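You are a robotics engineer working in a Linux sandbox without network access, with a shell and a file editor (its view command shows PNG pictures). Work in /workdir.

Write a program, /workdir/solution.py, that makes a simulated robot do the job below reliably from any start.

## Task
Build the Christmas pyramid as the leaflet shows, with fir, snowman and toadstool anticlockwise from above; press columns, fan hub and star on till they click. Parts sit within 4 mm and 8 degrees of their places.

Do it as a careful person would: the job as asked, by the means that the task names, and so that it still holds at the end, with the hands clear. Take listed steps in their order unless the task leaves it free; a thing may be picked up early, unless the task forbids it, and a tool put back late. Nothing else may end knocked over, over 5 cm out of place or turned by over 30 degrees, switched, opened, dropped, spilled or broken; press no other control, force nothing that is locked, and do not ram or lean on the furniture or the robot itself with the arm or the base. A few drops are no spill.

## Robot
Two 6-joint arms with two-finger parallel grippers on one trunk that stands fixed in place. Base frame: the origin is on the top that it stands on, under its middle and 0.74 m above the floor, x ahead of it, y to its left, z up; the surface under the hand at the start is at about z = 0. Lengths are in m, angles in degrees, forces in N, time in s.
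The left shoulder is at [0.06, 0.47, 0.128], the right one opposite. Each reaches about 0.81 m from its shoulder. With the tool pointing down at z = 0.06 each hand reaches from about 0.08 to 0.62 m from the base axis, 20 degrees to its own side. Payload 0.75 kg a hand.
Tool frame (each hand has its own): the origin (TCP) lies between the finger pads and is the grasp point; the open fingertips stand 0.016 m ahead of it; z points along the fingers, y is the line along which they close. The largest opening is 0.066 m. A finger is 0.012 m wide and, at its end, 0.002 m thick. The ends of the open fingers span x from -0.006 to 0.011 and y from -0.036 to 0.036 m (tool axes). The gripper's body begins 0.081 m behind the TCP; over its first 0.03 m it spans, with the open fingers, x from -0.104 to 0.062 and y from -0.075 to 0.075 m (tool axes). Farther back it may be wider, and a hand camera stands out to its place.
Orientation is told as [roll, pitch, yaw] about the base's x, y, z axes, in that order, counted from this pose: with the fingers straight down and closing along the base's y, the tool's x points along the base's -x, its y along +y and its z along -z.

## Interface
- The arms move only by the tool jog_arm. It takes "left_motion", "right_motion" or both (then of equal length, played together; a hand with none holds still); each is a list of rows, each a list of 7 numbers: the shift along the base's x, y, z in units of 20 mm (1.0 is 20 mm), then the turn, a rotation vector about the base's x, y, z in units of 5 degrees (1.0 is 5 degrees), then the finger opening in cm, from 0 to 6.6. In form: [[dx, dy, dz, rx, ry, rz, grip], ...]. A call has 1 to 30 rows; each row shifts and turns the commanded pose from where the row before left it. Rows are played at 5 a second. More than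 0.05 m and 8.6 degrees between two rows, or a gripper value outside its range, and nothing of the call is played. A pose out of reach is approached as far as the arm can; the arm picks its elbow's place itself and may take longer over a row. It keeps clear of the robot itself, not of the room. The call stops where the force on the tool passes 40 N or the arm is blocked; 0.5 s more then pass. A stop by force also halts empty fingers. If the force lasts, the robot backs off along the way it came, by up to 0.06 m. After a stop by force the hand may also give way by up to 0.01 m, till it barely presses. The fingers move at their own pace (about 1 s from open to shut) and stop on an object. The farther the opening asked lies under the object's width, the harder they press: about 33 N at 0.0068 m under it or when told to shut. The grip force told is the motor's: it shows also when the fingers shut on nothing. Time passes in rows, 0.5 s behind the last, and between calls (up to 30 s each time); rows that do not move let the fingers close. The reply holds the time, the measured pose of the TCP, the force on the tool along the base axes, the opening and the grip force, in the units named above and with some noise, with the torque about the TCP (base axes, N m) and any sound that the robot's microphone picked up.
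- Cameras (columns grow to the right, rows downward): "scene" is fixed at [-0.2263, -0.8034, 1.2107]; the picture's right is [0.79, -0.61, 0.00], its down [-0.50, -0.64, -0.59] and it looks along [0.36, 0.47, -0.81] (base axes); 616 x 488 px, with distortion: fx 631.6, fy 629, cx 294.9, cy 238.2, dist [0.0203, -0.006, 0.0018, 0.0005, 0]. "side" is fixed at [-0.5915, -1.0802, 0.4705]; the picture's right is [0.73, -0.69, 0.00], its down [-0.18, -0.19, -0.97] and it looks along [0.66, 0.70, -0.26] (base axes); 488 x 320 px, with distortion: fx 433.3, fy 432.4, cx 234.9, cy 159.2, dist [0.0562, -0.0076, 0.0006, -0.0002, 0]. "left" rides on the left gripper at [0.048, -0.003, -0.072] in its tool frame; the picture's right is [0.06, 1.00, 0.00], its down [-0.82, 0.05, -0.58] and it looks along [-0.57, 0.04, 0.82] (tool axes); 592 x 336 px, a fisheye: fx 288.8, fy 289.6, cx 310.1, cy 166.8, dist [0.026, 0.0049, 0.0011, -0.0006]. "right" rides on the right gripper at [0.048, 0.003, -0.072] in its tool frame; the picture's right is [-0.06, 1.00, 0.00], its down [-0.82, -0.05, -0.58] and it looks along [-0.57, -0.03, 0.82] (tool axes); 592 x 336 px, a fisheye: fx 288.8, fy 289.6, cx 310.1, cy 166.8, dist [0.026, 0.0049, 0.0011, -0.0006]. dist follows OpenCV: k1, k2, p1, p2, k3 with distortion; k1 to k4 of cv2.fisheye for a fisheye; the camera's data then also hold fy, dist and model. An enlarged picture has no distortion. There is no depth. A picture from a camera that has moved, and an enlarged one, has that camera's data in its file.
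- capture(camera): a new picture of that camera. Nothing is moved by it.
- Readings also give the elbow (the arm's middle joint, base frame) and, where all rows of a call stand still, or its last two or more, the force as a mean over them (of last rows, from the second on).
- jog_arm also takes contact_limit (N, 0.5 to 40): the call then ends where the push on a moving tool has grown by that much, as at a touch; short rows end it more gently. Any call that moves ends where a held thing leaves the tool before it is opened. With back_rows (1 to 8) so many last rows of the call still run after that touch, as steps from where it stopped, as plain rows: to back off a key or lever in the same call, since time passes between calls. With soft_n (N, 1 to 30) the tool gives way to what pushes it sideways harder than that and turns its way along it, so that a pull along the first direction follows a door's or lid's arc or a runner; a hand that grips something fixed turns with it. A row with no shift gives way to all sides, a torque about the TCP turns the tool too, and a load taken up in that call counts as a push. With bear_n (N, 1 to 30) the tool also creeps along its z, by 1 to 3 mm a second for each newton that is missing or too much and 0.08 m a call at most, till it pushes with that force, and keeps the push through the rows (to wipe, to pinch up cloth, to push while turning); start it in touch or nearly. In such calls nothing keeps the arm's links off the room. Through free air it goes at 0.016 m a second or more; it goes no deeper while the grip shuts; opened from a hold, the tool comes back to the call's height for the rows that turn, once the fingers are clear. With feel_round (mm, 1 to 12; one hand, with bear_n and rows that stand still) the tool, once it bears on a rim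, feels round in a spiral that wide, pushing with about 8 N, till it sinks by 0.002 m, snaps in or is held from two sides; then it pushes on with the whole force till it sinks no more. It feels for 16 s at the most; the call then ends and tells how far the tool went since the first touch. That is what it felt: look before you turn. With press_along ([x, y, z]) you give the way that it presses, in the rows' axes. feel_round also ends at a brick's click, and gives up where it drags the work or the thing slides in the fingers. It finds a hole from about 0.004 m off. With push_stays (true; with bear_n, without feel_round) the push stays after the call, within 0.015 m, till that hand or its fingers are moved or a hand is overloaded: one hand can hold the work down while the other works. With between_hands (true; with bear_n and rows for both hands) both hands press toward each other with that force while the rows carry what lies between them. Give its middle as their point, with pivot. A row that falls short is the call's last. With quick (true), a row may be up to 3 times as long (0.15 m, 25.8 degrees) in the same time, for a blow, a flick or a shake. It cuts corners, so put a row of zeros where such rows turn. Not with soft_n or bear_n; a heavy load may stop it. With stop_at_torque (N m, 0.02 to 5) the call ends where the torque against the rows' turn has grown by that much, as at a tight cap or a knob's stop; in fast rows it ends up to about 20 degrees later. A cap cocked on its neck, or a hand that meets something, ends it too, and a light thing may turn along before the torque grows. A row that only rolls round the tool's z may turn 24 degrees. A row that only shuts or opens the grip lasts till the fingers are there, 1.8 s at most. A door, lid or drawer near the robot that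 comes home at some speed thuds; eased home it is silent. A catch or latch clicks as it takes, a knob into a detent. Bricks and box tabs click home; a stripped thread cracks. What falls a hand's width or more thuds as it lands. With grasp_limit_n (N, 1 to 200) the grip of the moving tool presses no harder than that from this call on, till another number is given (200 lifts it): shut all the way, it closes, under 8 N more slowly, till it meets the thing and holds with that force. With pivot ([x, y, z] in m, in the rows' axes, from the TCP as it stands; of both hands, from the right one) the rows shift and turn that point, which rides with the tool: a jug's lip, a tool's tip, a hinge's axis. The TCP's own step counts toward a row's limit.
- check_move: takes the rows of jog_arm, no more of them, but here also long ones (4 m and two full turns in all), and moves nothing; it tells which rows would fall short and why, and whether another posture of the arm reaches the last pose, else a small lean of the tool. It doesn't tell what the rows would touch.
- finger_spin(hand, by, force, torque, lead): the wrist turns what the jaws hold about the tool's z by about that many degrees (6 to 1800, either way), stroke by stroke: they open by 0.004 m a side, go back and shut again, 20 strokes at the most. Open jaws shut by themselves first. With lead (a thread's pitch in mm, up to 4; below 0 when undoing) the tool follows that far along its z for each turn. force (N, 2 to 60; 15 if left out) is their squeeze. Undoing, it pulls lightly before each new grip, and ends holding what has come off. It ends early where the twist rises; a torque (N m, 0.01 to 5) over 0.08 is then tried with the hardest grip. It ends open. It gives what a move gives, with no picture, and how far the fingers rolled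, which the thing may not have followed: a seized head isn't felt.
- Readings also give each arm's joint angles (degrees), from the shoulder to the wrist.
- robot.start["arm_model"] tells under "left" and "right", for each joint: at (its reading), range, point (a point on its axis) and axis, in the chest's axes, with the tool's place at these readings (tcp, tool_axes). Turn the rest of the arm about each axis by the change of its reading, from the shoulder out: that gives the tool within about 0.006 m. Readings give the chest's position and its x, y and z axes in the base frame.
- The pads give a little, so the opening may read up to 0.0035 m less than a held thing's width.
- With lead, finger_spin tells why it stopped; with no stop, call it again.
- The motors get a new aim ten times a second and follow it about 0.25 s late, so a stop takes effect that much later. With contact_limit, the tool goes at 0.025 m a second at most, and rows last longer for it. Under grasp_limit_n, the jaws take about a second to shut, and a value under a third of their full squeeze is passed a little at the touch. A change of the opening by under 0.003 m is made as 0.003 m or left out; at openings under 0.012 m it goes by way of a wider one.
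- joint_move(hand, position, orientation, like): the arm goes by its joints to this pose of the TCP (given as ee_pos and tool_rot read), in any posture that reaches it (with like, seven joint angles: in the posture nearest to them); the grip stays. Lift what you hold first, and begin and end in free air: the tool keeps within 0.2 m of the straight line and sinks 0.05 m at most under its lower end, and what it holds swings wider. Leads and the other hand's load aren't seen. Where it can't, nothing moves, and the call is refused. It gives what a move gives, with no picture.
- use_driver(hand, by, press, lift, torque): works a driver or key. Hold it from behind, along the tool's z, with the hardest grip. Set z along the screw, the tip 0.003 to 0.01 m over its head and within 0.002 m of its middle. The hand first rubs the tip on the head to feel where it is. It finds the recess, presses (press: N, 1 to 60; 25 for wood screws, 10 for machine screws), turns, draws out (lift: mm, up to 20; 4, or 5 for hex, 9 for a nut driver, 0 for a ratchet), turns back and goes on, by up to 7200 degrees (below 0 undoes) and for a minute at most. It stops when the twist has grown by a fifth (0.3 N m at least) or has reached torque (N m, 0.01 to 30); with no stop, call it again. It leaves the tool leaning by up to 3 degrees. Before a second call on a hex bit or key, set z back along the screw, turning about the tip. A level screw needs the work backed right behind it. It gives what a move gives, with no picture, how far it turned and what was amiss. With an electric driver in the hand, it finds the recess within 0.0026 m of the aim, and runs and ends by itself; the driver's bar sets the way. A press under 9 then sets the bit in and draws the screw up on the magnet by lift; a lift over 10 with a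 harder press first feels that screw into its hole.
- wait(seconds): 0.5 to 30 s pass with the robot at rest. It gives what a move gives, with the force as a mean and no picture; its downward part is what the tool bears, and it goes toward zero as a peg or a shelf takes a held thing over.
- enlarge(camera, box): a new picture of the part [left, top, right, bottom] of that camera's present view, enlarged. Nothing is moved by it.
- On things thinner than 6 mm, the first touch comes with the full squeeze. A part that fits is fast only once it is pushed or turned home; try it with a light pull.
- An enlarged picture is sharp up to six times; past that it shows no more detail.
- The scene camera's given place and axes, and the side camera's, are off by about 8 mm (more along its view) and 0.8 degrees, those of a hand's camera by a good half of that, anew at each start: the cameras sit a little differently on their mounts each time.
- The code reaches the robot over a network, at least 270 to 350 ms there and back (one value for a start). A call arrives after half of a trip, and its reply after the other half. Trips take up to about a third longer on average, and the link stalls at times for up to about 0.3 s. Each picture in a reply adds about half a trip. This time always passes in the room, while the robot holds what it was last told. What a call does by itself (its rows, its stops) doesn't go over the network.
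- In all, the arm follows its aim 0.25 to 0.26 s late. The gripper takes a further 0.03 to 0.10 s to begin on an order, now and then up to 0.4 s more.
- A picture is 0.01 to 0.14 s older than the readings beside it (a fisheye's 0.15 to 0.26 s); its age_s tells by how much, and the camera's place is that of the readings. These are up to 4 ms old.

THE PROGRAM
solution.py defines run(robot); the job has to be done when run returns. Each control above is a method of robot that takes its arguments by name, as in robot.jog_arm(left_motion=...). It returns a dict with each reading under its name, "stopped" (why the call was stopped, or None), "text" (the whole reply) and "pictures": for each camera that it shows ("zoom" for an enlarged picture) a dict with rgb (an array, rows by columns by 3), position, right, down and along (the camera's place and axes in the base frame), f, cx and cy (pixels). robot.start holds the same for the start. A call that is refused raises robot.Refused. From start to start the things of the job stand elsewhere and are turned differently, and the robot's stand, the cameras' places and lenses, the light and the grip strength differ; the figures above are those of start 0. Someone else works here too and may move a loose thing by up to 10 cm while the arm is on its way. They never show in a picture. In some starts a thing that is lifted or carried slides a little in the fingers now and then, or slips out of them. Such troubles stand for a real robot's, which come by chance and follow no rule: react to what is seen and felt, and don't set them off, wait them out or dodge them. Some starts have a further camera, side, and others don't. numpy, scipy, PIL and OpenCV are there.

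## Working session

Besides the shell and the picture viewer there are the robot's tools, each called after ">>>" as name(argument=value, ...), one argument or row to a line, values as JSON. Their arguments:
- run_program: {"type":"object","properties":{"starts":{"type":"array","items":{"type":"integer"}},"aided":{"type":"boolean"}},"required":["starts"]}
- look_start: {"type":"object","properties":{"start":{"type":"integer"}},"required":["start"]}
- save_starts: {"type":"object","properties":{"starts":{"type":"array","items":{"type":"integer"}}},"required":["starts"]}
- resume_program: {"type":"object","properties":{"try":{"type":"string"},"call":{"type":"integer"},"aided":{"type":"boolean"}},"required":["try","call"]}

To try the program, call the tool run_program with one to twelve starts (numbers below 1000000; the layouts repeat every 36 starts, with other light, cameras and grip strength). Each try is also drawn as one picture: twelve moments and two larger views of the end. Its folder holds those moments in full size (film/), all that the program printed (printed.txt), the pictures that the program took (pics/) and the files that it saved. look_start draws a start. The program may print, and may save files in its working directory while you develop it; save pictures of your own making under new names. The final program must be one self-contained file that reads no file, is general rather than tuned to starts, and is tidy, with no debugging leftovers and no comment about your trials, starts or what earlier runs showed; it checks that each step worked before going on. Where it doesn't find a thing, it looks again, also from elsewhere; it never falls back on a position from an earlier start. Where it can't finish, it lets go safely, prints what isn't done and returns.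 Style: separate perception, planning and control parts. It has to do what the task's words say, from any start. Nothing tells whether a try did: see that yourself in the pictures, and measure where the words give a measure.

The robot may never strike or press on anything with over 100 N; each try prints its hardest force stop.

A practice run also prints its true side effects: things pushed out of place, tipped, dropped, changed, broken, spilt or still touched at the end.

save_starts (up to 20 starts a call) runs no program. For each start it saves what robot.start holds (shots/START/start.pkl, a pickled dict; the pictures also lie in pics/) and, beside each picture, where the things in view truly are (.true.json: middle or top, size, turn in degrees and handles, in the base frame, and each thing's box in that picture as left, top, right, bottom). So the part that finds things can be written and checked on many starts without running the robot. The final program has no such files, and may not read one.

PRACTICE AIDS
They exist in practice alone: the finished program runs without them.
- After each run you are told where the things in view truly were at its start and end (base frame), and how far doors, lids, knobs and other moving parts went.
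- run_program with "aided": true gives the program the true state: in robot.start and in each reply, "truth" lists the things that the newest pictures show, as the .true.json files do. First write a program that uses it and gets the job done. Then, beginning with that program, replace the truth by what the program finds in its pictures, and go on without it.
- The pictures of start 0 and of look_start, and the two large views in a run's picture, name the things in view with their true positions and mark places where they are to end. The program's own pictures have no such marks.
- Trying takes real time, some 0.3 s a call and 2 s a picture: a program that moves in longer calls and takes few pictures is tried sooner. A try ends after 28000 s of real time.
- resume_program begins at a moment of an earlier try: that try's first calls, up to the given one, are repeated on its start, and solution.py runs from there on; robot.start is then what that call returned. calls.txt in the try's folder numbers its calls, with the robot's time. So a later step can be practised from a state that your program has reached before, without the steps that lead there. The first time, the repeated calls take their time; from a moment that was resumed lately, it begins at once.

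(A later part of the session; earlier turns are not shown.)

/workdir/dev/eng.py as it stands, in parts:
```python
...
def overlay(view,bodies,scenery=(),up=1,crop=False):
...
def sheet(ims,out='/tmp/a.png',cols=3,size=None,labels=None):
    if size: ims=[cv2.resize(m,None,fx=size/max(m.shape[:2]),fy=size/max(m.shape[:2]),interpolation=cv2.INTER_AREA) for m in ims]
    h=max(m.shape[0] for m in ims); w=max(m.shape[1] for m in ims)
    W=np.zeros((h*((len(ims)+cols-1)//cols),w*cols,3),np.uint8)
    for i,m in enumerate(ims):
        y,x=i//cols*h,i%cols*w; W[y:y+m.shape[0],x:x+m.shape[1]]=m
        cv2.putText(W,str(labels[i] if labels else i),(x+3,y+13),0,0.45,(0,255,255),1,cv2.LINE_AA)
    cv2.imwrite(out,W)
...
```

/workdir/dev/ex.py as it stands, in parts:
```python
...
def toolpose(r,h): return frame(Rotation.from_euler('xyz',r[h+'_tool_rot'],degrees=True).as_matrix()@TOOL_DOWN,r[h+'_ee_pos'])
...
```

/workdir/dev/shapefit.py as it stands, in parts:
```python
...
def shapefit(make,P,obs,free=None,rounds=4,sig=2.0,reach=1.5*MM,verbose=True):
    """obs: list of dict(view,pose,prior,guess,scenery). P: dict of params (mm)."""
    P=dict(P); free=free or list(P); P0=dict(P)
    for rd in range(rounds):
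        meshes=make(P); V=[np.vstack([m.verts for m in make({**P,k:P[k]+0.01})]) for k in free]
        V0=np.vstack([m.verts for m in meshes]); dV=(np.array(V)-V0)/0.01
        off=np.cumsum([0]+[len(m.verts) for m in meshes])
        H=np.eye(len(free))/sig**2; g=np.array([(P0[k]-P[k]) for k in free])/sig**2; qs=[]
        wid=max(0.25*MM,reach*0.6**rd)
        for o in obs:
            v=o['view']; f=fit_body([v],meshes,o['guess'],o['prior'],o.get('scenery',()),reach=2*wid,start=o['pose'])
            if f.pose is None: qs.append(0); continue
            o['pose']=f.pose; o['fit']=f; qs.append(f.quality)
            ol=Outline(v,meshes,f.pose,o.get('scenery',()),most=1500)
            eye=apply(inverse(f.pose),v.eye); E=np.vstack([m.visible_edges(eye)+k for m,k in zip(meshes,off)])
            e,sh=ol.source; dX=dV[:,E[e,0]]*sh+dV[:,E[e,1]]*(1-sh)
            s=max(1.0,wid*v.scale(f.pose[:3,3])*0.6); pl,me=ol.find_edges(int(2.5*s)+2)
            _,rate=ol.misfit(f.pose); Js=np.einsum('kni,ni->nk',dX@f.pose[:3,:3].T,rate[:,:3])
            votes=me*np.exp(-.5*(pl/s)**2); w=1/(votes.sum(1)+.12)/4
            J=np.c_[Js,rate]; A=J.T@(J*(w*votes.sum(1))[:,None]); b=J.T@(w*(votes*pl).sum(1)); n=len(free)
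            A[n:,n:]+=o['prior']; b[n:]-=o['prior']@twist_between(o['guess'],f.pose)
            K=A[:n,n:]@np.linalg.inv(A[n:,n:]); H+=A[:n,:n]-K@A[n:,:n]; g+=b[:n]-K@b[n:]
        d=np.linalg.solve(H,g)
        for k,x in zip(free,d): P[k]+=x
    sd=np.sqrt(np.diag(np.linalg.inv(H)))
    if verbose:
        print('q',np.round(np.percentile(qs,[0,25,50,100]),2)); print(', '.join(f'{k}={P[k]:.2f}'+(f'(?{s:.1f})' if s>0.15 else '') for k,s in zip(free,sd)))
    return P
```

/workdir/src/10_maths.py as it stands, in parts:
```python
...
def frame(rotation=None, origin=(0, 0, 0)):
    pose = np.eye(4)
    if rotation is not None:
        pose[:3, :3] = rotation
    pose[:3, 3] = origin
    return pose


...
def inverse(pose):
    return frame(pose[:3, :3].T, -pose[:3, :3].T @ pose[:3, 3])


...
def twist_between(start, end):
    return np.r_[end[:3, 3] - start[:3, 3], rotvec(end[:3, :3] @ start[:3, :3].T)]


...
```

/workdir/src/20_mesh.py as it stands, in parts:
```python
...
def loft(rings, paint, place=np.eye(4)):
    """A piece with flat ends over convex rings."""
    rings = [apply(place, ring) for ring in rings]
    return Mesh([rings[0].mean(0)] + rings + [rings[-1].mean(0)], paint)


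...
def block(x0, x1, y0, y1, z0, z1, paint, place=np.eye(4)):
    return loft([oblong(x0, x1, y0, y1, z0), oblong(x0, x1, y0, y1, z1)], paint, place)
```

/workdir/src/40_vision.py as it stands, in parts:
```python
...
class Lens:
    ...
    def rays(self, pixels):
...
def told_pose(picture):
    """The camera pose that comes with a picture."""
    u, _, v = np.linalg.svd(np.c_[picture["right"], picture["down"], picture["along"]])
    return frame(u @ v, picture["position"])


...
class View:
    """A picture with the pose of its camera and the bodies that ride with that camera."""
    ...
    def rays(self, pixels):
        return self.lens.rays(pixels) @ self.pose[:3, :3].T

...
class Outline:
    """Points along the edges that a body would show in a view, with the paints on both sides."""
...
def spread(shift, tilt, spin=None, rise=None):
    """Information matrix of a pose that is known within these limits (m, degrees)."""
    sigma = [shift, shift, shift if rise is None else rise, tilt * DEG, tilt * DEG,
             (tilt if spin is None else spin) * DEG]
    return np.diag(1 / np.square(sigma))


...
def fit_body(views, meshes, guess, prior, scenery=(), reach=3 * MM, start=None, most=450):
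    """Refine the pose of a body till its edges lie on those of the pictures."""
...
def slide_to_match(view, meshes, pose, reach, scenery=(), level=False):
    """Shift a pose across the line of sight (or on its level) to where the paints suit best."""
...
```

View /tmp/a.png

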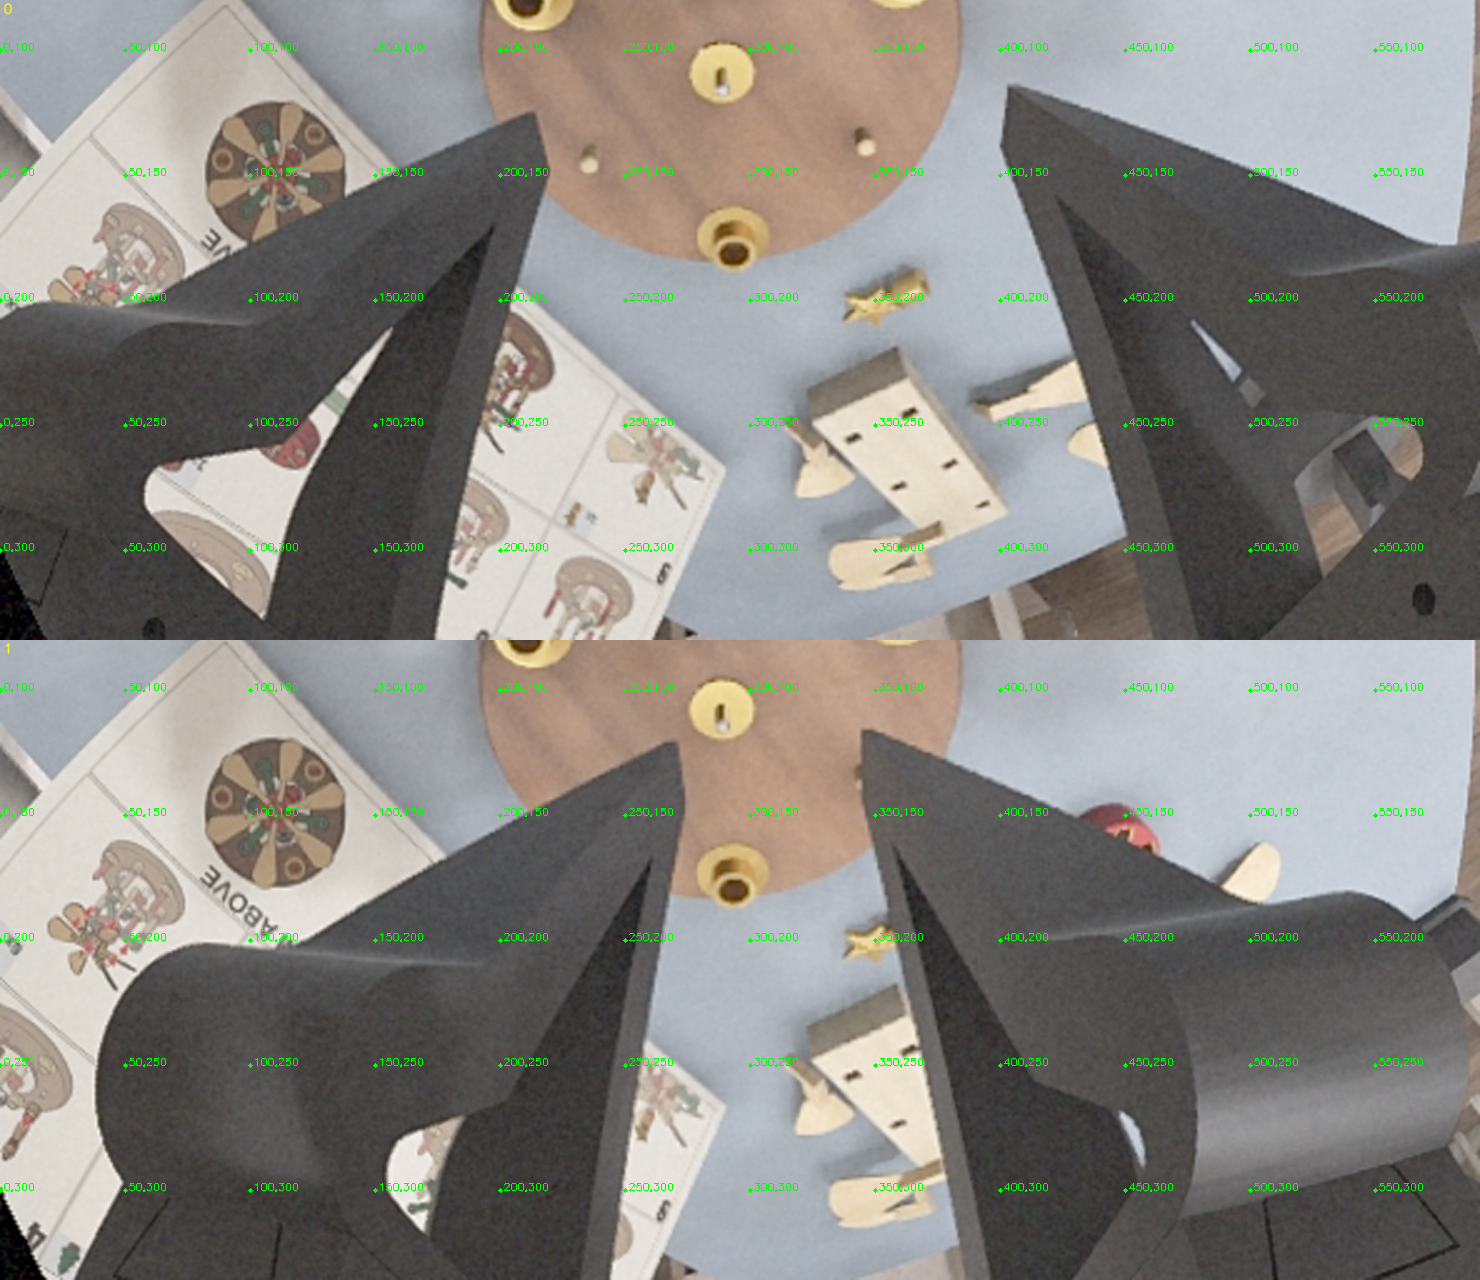

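View /tmp/b.png

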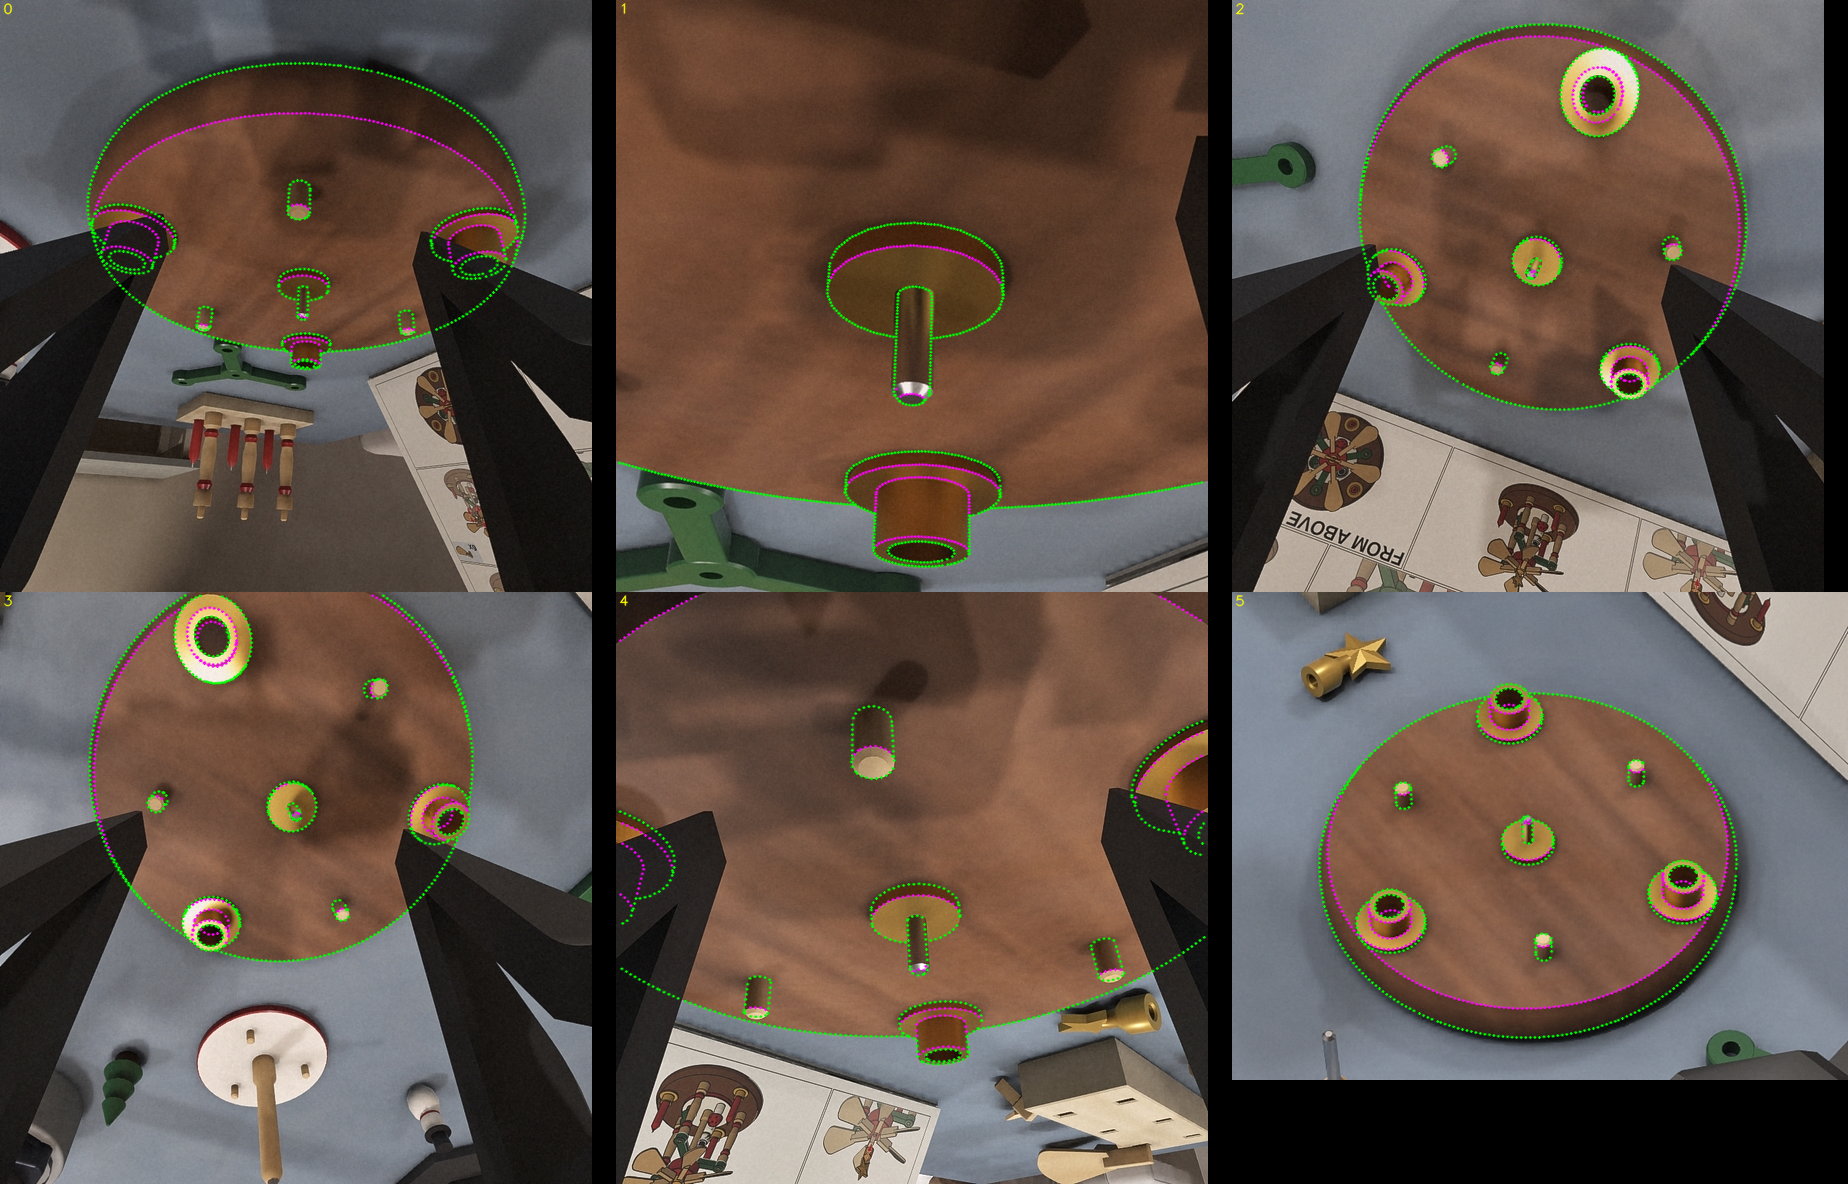

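```bash
cd /workdir/dev; python3 - <<'E'
import re
s=open('shapefit.py').read()
s=s.replace("""        meshes=make(P); V=[np.vstack([m.verts for m in make({**P,k:P[k]+0.01})]) for k in free]
        V0=np.vstack([m.verts for m in meshes]); dV=(np.array(V)-V0)/0.01
        off=np.cumsum([0]+[len(m.verts) for m in meshes])
""","""        cache={}
        def get(arg):
            if arg not in cache:
                meshes=make(P,*arg); V=[np.vstack([m.verts for m in make({**P,k:P[k]+0.01},*arg)]) for k in free]
                V0=np.vstack([m.verts for m in meshes]); cache[arg]=meshes,(np.array(V)-V0)/0.01,np.cumsum([0]+[len(m.verts) for m in meshes])
            return cache[arg]
""").replace("v=o['view']; f=","meshes,dV,off=get(o.get('arg',())); v=o['view']; f=")
open('shapefit.py','w').write(s)
E
cat > f_finger.py <<'E'
from shapefit import *
from ex import *
mounts={}
for h in ['left','right']:
    Ms=[]
    for i in range(20):
        s=pickle.load(open(f'/workdir/shots/{i}/start.pkl','rb')); Ms.append(inverse(toolpose(s,h))@told_pose(s['pictures'][h]))
    mounts[h]=frame(Rotation.from_matrix([m[:3,:3] for m in Ms]).mean().as_matrix(),np.mean([m[:3,3] for m in Ms],0)); print(mounts[h])
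L=pickle.load(open('/workdir/runs/008_start0/log.pkl','rb'))
e=[e for e in L if e['name']=='finger' and e['hand']=='right'][0]
v=View(e['zoom'],mounts['right'])
for px,y in [((213.5,125),-1),((219.5,148),-1),((200,215),-1),((185,270),-1),((175,333),-1),((100,210),-1),((403,115),1),((400,139),1),((440,250),1),((468,333),1),((518,190),1)]:
    r=v.rays([px])[0]; print(px,(v.eye+r*(y*0.033-v.eye[1])/r[1])*1e3)
def make(P,gap):
    g=type('P',(),P); out=[]
    for s in (1,-1):
        y=lambda a:s*(gap/2+a)
        out.append(loft([[(g.a0,y(0),g.z0),(g.a1,y(0),g.z1),(g.a1,y(g.t),g.z1),(g.a0,y(g.t),g.z0)],
                         [(g.b0,y(0),-20),(g.b1,y(0),-20),(g.b2,y(g.c),-20),(g.b0,y(g.c),-20)]],BLACK))
    return out
P=dict(a0=-5,a1=6,z0=16,z1=16,t=2,b0=-12,b1=17,b2=17,c=16)
obs=[]
def add(pic,h,gap):
    v=View(pic,mounts[h]); ms=make(P,gap); pr=spread(0.003,0.4)
    S,_=slide_to_match(v,ms,np.eye(4),0.006)
    f=fit_body([v],ms,np.eye(4),pr,reach=3*MM,start=S); obs.append(dict(view=v,pose=f.pose,guess=np.eye(4),prior=pr,arg=(gap,),h=h))
for e in L:
    if e['name'] in('finger','fingerz') and e['r'][e['hand']+'_finger_gap']>0.005: add(e['zoom'],e['hand'],e['r'][e['hand']+'_finger_gap']*1e3)
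n=len(obs)
for i in range(20):
    s=pickle.load(open(f'/workdir/shots/{i}/start.pkl','rb'))
    for h in mounts: add(s['pictures'][h],h,66.0)
P=shapefit(make,P,obs,rounds=6,sig=4,reach=3*MM)
tw=np.array([twist_between(np.eye(4),o['pose'])*[1e3,1e3,1e3,57,57,57] for o in obs])
for o,t in zip(obs[:n],tw): print(o['h'],o['arg'],t.round(2))
print(tw[n:].mean(0),tw[n:].std(0))
sheet([overlay(o['view'],[(make(P,*o['arg']),o['pose'])]) for o in [obs[k] for k in (1,5,7,0,4,n+3)]],'/tmp/b.png')
E
timeout 500 python3 f_finger.py
```

```text
[[ 0.06  -0.817 -0.574  0.048]
 [ 0.998  0.049  0.034 -0.003]
 [-0.    -0.575  0.818 -0.072]
 [ 0.     0.     0.     1.   ]]
[[-0.06  -0.817 -0.574  0.047]
 [ 0.998 -0.049 -0.035  0.003]
 [ 0.    -0.575  0.818 -0.072]
 [ 0.     0.     0.     1.   ]]
(213.5, 125) [  6.609 -33.     14.258]
(219.5, 148) [ -2.775 -33.     14.439]
(200, 215) [ -8.054 -33.    -14.272]
(185, 270) [-10.552 -33.    -32.166]
(175, 333) [-14.893 -33.    -48.012]
(100, 210) [ 21.603 -33.    -44.026]
(403, 115) [ 4.205 33.    18.97 ]
(400, 139) [-5.835 33.    19.385]
(440, 250) [-11.555  33.    -28.02 ]
(468, 333) [-12.128  33.    -51.438]
(518, 190) [ 21.447  33.    -43.464]
q [0.12 0.36 0.41 0.5 ]
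a0=3.85(?0.4), a1=8.93(?0.4), z0=15.67, z1=14.58, t=-0.94, b0=-9.30(?0.4), b1=16.09(?0.4), b2=15.69(?0.4), c=15.68
left (66.0,) [-2.85 -1.82  2.24 -0.66  0.05  0.92]
left (66.0,) [-2.56 -1.46  1.3  -0.77  0.17  1.04]
left (45.0,) [-2.18 -2.87  1.09 -0.4  -0.05  0.5 ]
left (45.0,) [-0.35 -2.01 -3.96 -0.61  0.13  0.96]
left (25.0,) [  2.97  -3.2  -11.     0.1    0.03   0.37]
left (25.0,) [ 1.86 -3.08 -8.3   0.22  0.27  0.17]
left (12.0,) [  4.43  -3.07 -12.97  -0.13   0.04   0.34]
left (12.0,) [  4.14  -2.99 -12.36   0.2    0.16   0.05]
right (66.0,) [-1.02 -1.85 -3.31  0.24 -0.05 -0.51]
right (66.0,) [-1.15 -1.48 -3.09  0.18 -0.08 -0.45]
right (45.0,) [-0.69 -0.47 -3.82  0.15 -0.09  0.08]
right (45.0,) [ 0.06 -0.73 -5.77  0.26  0.02 -0.14]
right (25.0,) [  3.12  -0.11 -12.46  -0.14   0.06   0.04]
right (25.0,) [  2.29   0.16 -10.49  -0.49  -0.05   0.43]
right (12.0,) [  4.48   0.05 -14.49   0.26   0.12   0.12]
right (12.0,) [  3.67   0.09 -12.72   0.3    0.17   0.21]
[-0.297  0.148 -0.35  -0.024 -0.318  0.084] [3.192 2.813 3.558 0.223 0.179 0.284]
```

View /tmp/b.png

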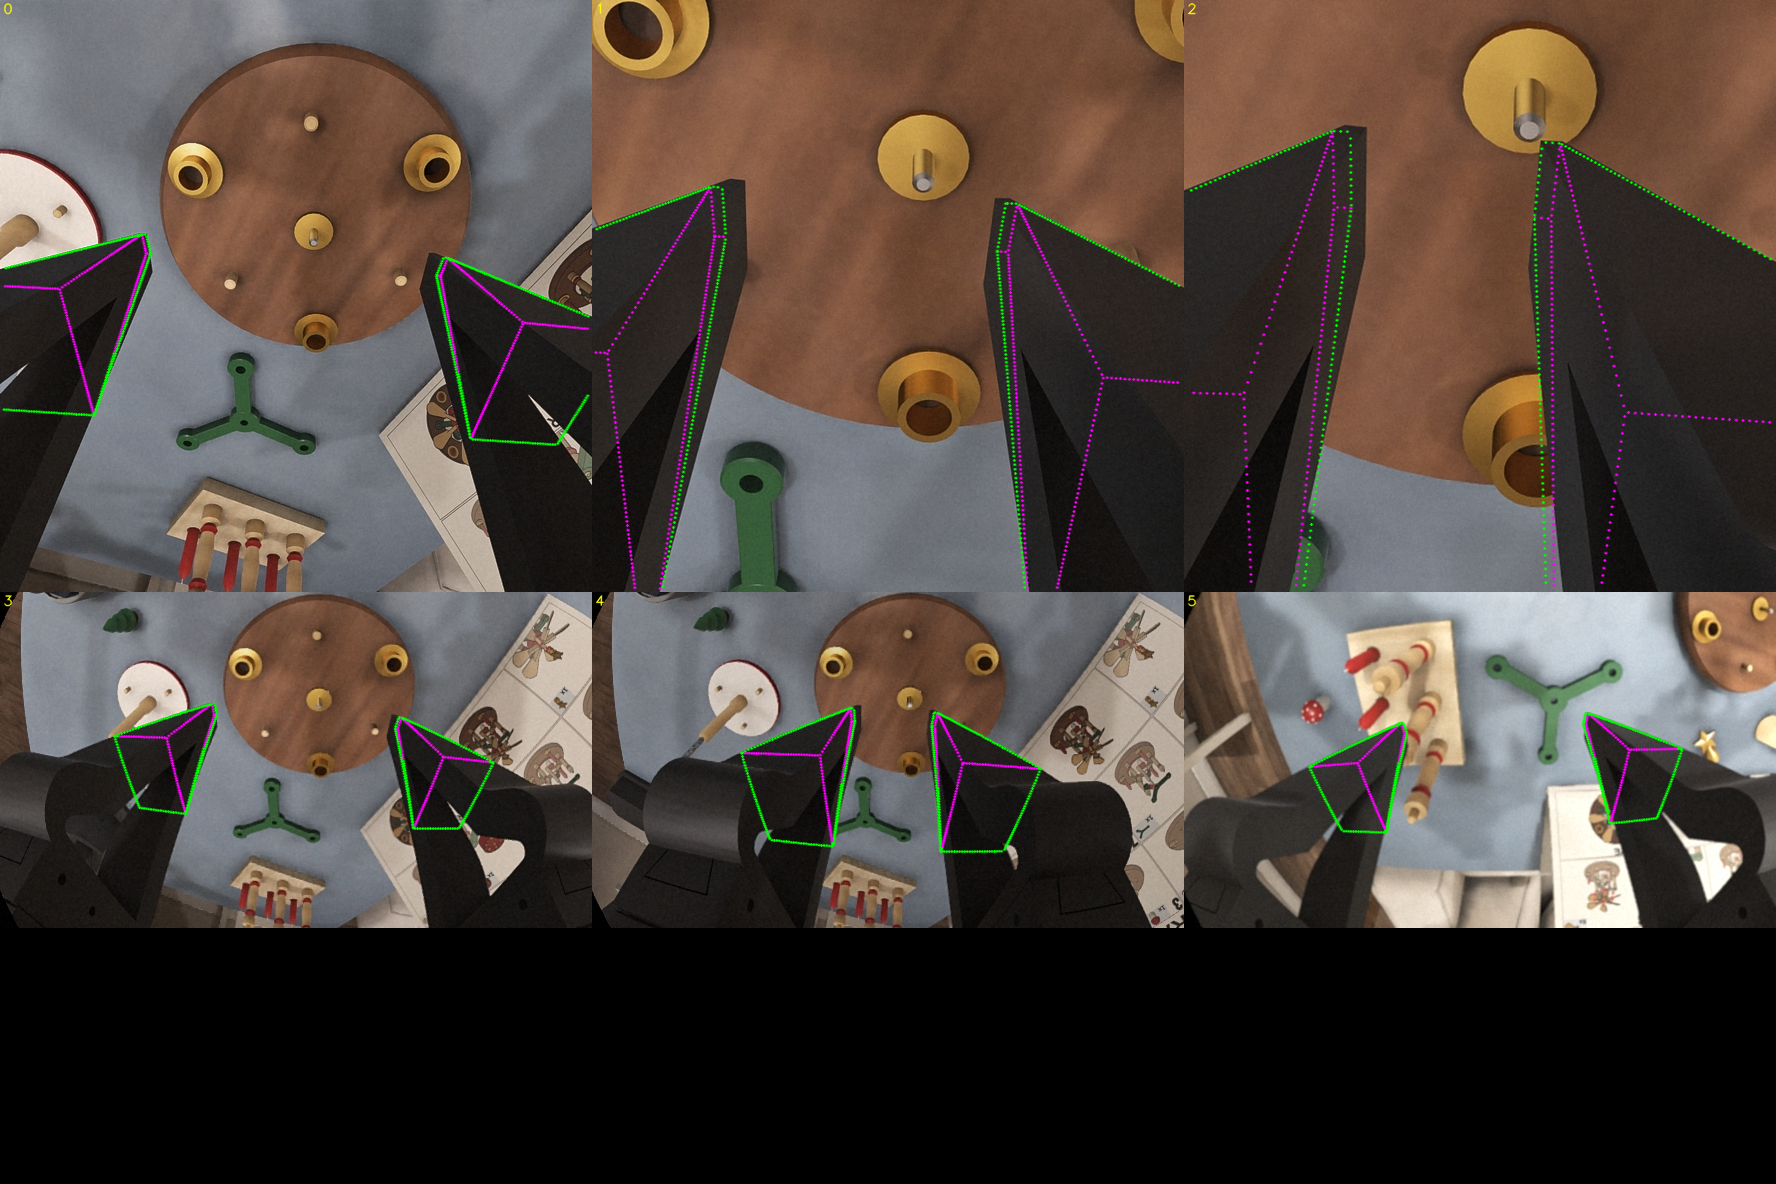

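```bash
cd /workdir/dev; cat > f_finger.py <<'E'
from shapefit import *
from ex import *
mounts={}
for h in ['left','right']:
    Ms=[]
    for i in range(20):
        s=pickle.load(open(f'/workdir/shots/{i}/start.pkl','rb')); Ms.append(inverse(toolpose(s,h))@told_pose(s['pictures'][h]))
    mounts[h]=frame(Rotation.from_matrix([m[:3,:3] for m in Ms]).mean().as_matrix(),np.mean([m[:3,3] for m in Ms],0))
L=pickle.load(open('/workdir/runs/008_start0/log.pkl','rb'))
def make(P,gap,h):
    g=type('P',(),P); out=[]
    pl=frame(None,[P[h+k] for k in 'xyz']) if h else np.eye(4)
    for s in (1,-1):
        y=lambda a:s*(gap/2+a)
        out.append(loft([[(g.a0,y(g.y0),g.z0),(g.a1,y(g.y0),g.z1),(g.a1,y(g.t),g.z1),(g.a0,y(g.t),g.z0)],
                         [(g.b0,y(g.y1),-60),(g.b1,y(g.y1),-60),(g.b1,y(g.c),-60),(g.b0,y(g.c),-60)]],BLACK,pl))
    return out
def bump(gap): return [block(-8,29,s*(gap/2+5),s*(gap/2+45),-70,-36,BLACK) for s in (1,-1)]
P=dict(a0=-4.3,a1=5.4,z0=16.7,z1=16.7,t=1.8,b0=-15,b1=26,c=28,y0=0,y1=0.5,leftx=0,lefty=-2.5,leftz=1,rightx=0,righty=-1.5,rightz=0)
obs=[]
def add(pic,h,gap,own):
    v=View(pic,mounts[h]); ms=make(P,gap,own); pr=spread(1e-5,0.01) if own else spread(0.003,0.1); S=np.eye(4)
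    if not own:
        S,_=slide_to_match(v,ms,S,0.008); S=fit_body([v],ms,np.eye(4),pr,reach=3*MM,start=S).pose
    obs.append(dict(view=v,pose=S,guess=np.eye(4),prior=pr,arg=(gap,own),scenery=[(bump(gap),S)]))
oi=Outline.__init__
def init(s,*a,**k):
    oi(s,*a,**k); m=s.plain
    for n in ['points','pixels','across','step','plain']: setattr(s,n,getattr(s,n)[m])
    s.paint=s.paint[:,m]; s.own=s.own[:,m]; s.source=(s.source[0][m],s.source[1][m])
Outline.__init__=init
for e in L:
    if e['name'] in('finger','fingerz') and e['r'][e['hand']+'_finger_gap']>0.005: add(e['zoom'],e['hand'],e['r'][e['hand']+'_finger_gap']*1e3,e['hand'])
n=len(obs)
P=shapefit(make,P,obs,rounds=6,sig=3,reach=3*MM)
for i in range(20):
    s=pickle.load(open(f'/workdir/shots/{i}/start.pkl','rb'))
    for h in mounts: add(s['pictures'][h],h,66.0,'')
P=shapefit(make,P,obs,rounds=5,sig=3,reach=1*MM)
tw=np.array([twist_between(np.eye(4),o['pose'])*[1e3,1e3,1e3,57,57,57] for o in obs])
print(tw[n:n+2],tw[n:].mean(0),tw[n:].std(0))
sheet([overlay(o['view'],[(make(P,*o['arg']),o['pose'])],o['scenery']) for o in [obs[k] for k in (1,5,7,0,4,n+3)]],'/tmp/b.png',size=480)
E
timeout 500 python3 f_finger.py
```

```text
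q [0.23 0.48 0.6  0.76]
a0=-2.80(?1.2), a1=9.29(?1.2), z0=17.35(?1.4), z1=15.29(?1.5), t=0.54, b0=-23.84(?1.3), b1=21.11(?1.3), c=40.90(?1.0), y0=0.55, y1=5.70, leftx=-5.23(?1.2), lefty=-2.95, leftz=7.09(?1.4), rightx=-3.11(?1.2), righty=-0.76, rightz=0.96(?1.4)
q [0.25 0.63 0.68 0.83]
a0=-2.03(?0.4), a1=8.37(?0.4), z0=15.46(?0.5), z1=16.26(?0.5), t=-0.03, b0=-28.70(?0.5), b1=21.98(?0.5), c=37.95(?0.6), y0=-0.03, y1=7.26, leftx=-4.48(?0.4), lefty=-2.93, leftz=7.46(?0.5), rightx=-2.43(?0.4), righty=-0.74, rightz=1.05(?0.5)
[[-0.716 -0.736 -0.104 -0.086  0.001  0.036]
 [-2.264 -0.86   0.604  0.027  0.025 -0.014]] [-0.136  0.152 -0.021  0.008 -0.003  0.014] [3.327 2.966 3.776 0.079 0.036 0.087]
```

View /tmp/b.png

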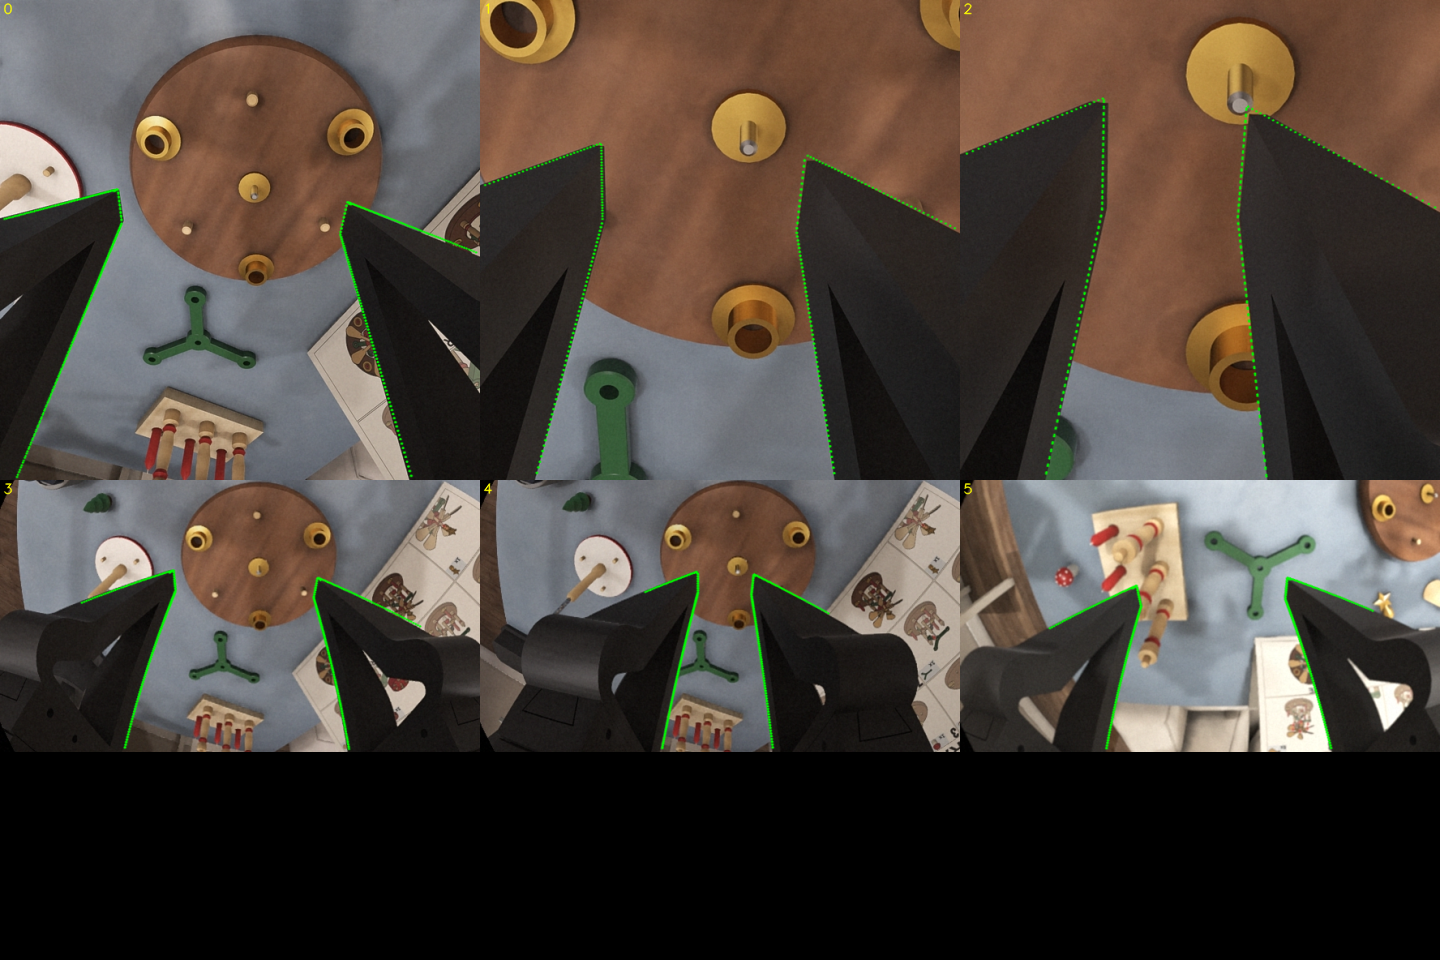

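```bash
cd /workdir/dev; cat > t2.py <<'E'
from ex import *
from scipy.optimize import least_squares
L=pickle.load(open('/workdir/runs/008_start0/log.pkl','rb'))
def mount(h):
    s=1 if h=='left' else -1
    u,_,v=np.linalg.svd(np.array([[0.06*s,-0.817,-0.574],[0.998,0.049*s,0.0345*s],[0,-0.575,0.818]])); return frame(u@v,[0.0477,-0.0027*s,-0.0716])
for h in ('left','right'):
  rays={}
  for e in L:
    if e['name']=='fingerz' and e['hand']==h and e['r'][h+'_finger_gap']>0.005:
        v=View(e['zoom'],mount(h)); g=e['r'][h+'_finger_gap']
        m=(cv2.GaussianBlur(v.rgb,(0,0),0.7).max(2)<80).astype(np.uint8); m=cv2.morphologyEx(m,cv2.MORPH_OPEN,np.ones((3,3)))
        cs=sorted(cv2.findContours(m,cv2.RETR_EXTERNAL,cv2.CHAIN_APPROX_NONE)[0],key=cv2.contourArea)[-2:]
        cs.sort(key=lambda c:c[:,0,0].mean())
        for s,c in zip((-1,1),cs):
            p=cv2.approxPolyDP(c,1.3,True)[:,0]
            top=p[:,1].min(); p=p[(p[:,1]<top+170)&(p[:,0]>1)&(p[:,0]<590)]
            print(h,g,s,round(e['zoom']['f']),[tuple(int(x) for x in q) for q in p])
E
python3 t2.py; cat > t3.py <<'E'
from ex import *
L=pickle.load(open('/workdir/runs/008_start0/log.pkl','rb'))
e=[e for e in L if e['name']=='fingerz' and e['hand']=='right']
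ims=[(255*(x['zoom']['rgb'][...,::-1]/255.)**0.5).astype(np.uint8) for x in (e[1],e[3],e[4])]
sheet(ims)
E
python3 t3.py
```

```text
left 0.066 -1 443 [(49, 163), (49, 165), (65, 175), (90, 205), (99, 225), (101, 242), (95, 246), (150, 276), (151, 266), (146, 234), (137, 234), (112, 241), (105, 241), (100, 218), (88, 195), (74, 179), (65, 174), (64, 171), (55, 165)]
left 0.066 1 443 [(589, 205), (554, 241), (515, 285), (436, 253), (428, 254), (420, 285), (420, 292), (440, 361), (440, 367), (443, 370), (583, 314), (577, 308), (588, 303), (584, 297), (587, 293), (584, 290), (581, 290), (581, 294), (579, 295), (575, 291), (574, 286), (576, 282), (580, 280), (580, 277), (576, 277), (573, 282), (566, 277), (570, 272), (573, 272), (575, 275), (580, 275), (589, 254), (578, 247), (561, 264), (550, 284), (549, 299), (531, 293), (518, 286)]
left 0.045 -1 443 [(32, 156), (32, 158), (46, 163), (63, 175), (86, 200), (99, 227), (101, 250), (99, 260), (93, 265), (195, 275), (192, 238), (183, 237), (119, 257), (103, 260), (105, 235), (100, 218), (89, 197), (80, 186), (59, 168), (52, 166), (42, 159)]
left 0.045 1 443 [(581, 212), (540, 258), (518, 279), (501, 300), (393, 251), (385, 250), (378, 289), (505, 302), (507, 296)]
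left 0.025 -1 1040 [(151, 180), (137, 179), (150, 284), (155, 275)]
left 0.025 1 1040 [(403, 198), (392, 277), (392, 291), (417, 198)]
left 0.012 -1 1520 [(181, 127), (160, 125), (180, 258)]
left 0.012 1 1520 [(357, 141), (344, 266), (400, 154), (387, 145), (379, 142)]
right 0.066 -1 441 [(138, 255), (112, 262), (98, 269), (42, 289), (23, 271), (32, 284), (36, 285), (39, 290), (32, 395), (34, 396), (109, 420), (110, 411), (114, 402), (117, 401), (116, 394), (121, 384), (120, 380), (124, 368), (127, 365), (131, 347), (149, 294)]
right 0.066 1 441 [(441, 238), (434, 279), (477, 385), (575, 393), (577, 391), (451, 239)]
right 0.045 -1 441 [(185, 253), (171, 256), (193, 295), (193, 287)]
right 0.045 1 441 [(392, 241), (388, 282), (399, 241)]
right 0.025 -1 1032 [(147, 210), (130, 211), (160, 305), (160, 295)]
right 0.025 1 1032 [(415, 194), (413, 243), (404, 249), (404, 253), (410, 260), (412, 266), (413, 294), (432, 194)]
right 0.012 -1 1528 [(177, 160), (155, 161), (193, 293), (180, 169)]
right 0.012 1 1528 [(368, 147), (367, 191), (369, 284), (392, 146)]
```

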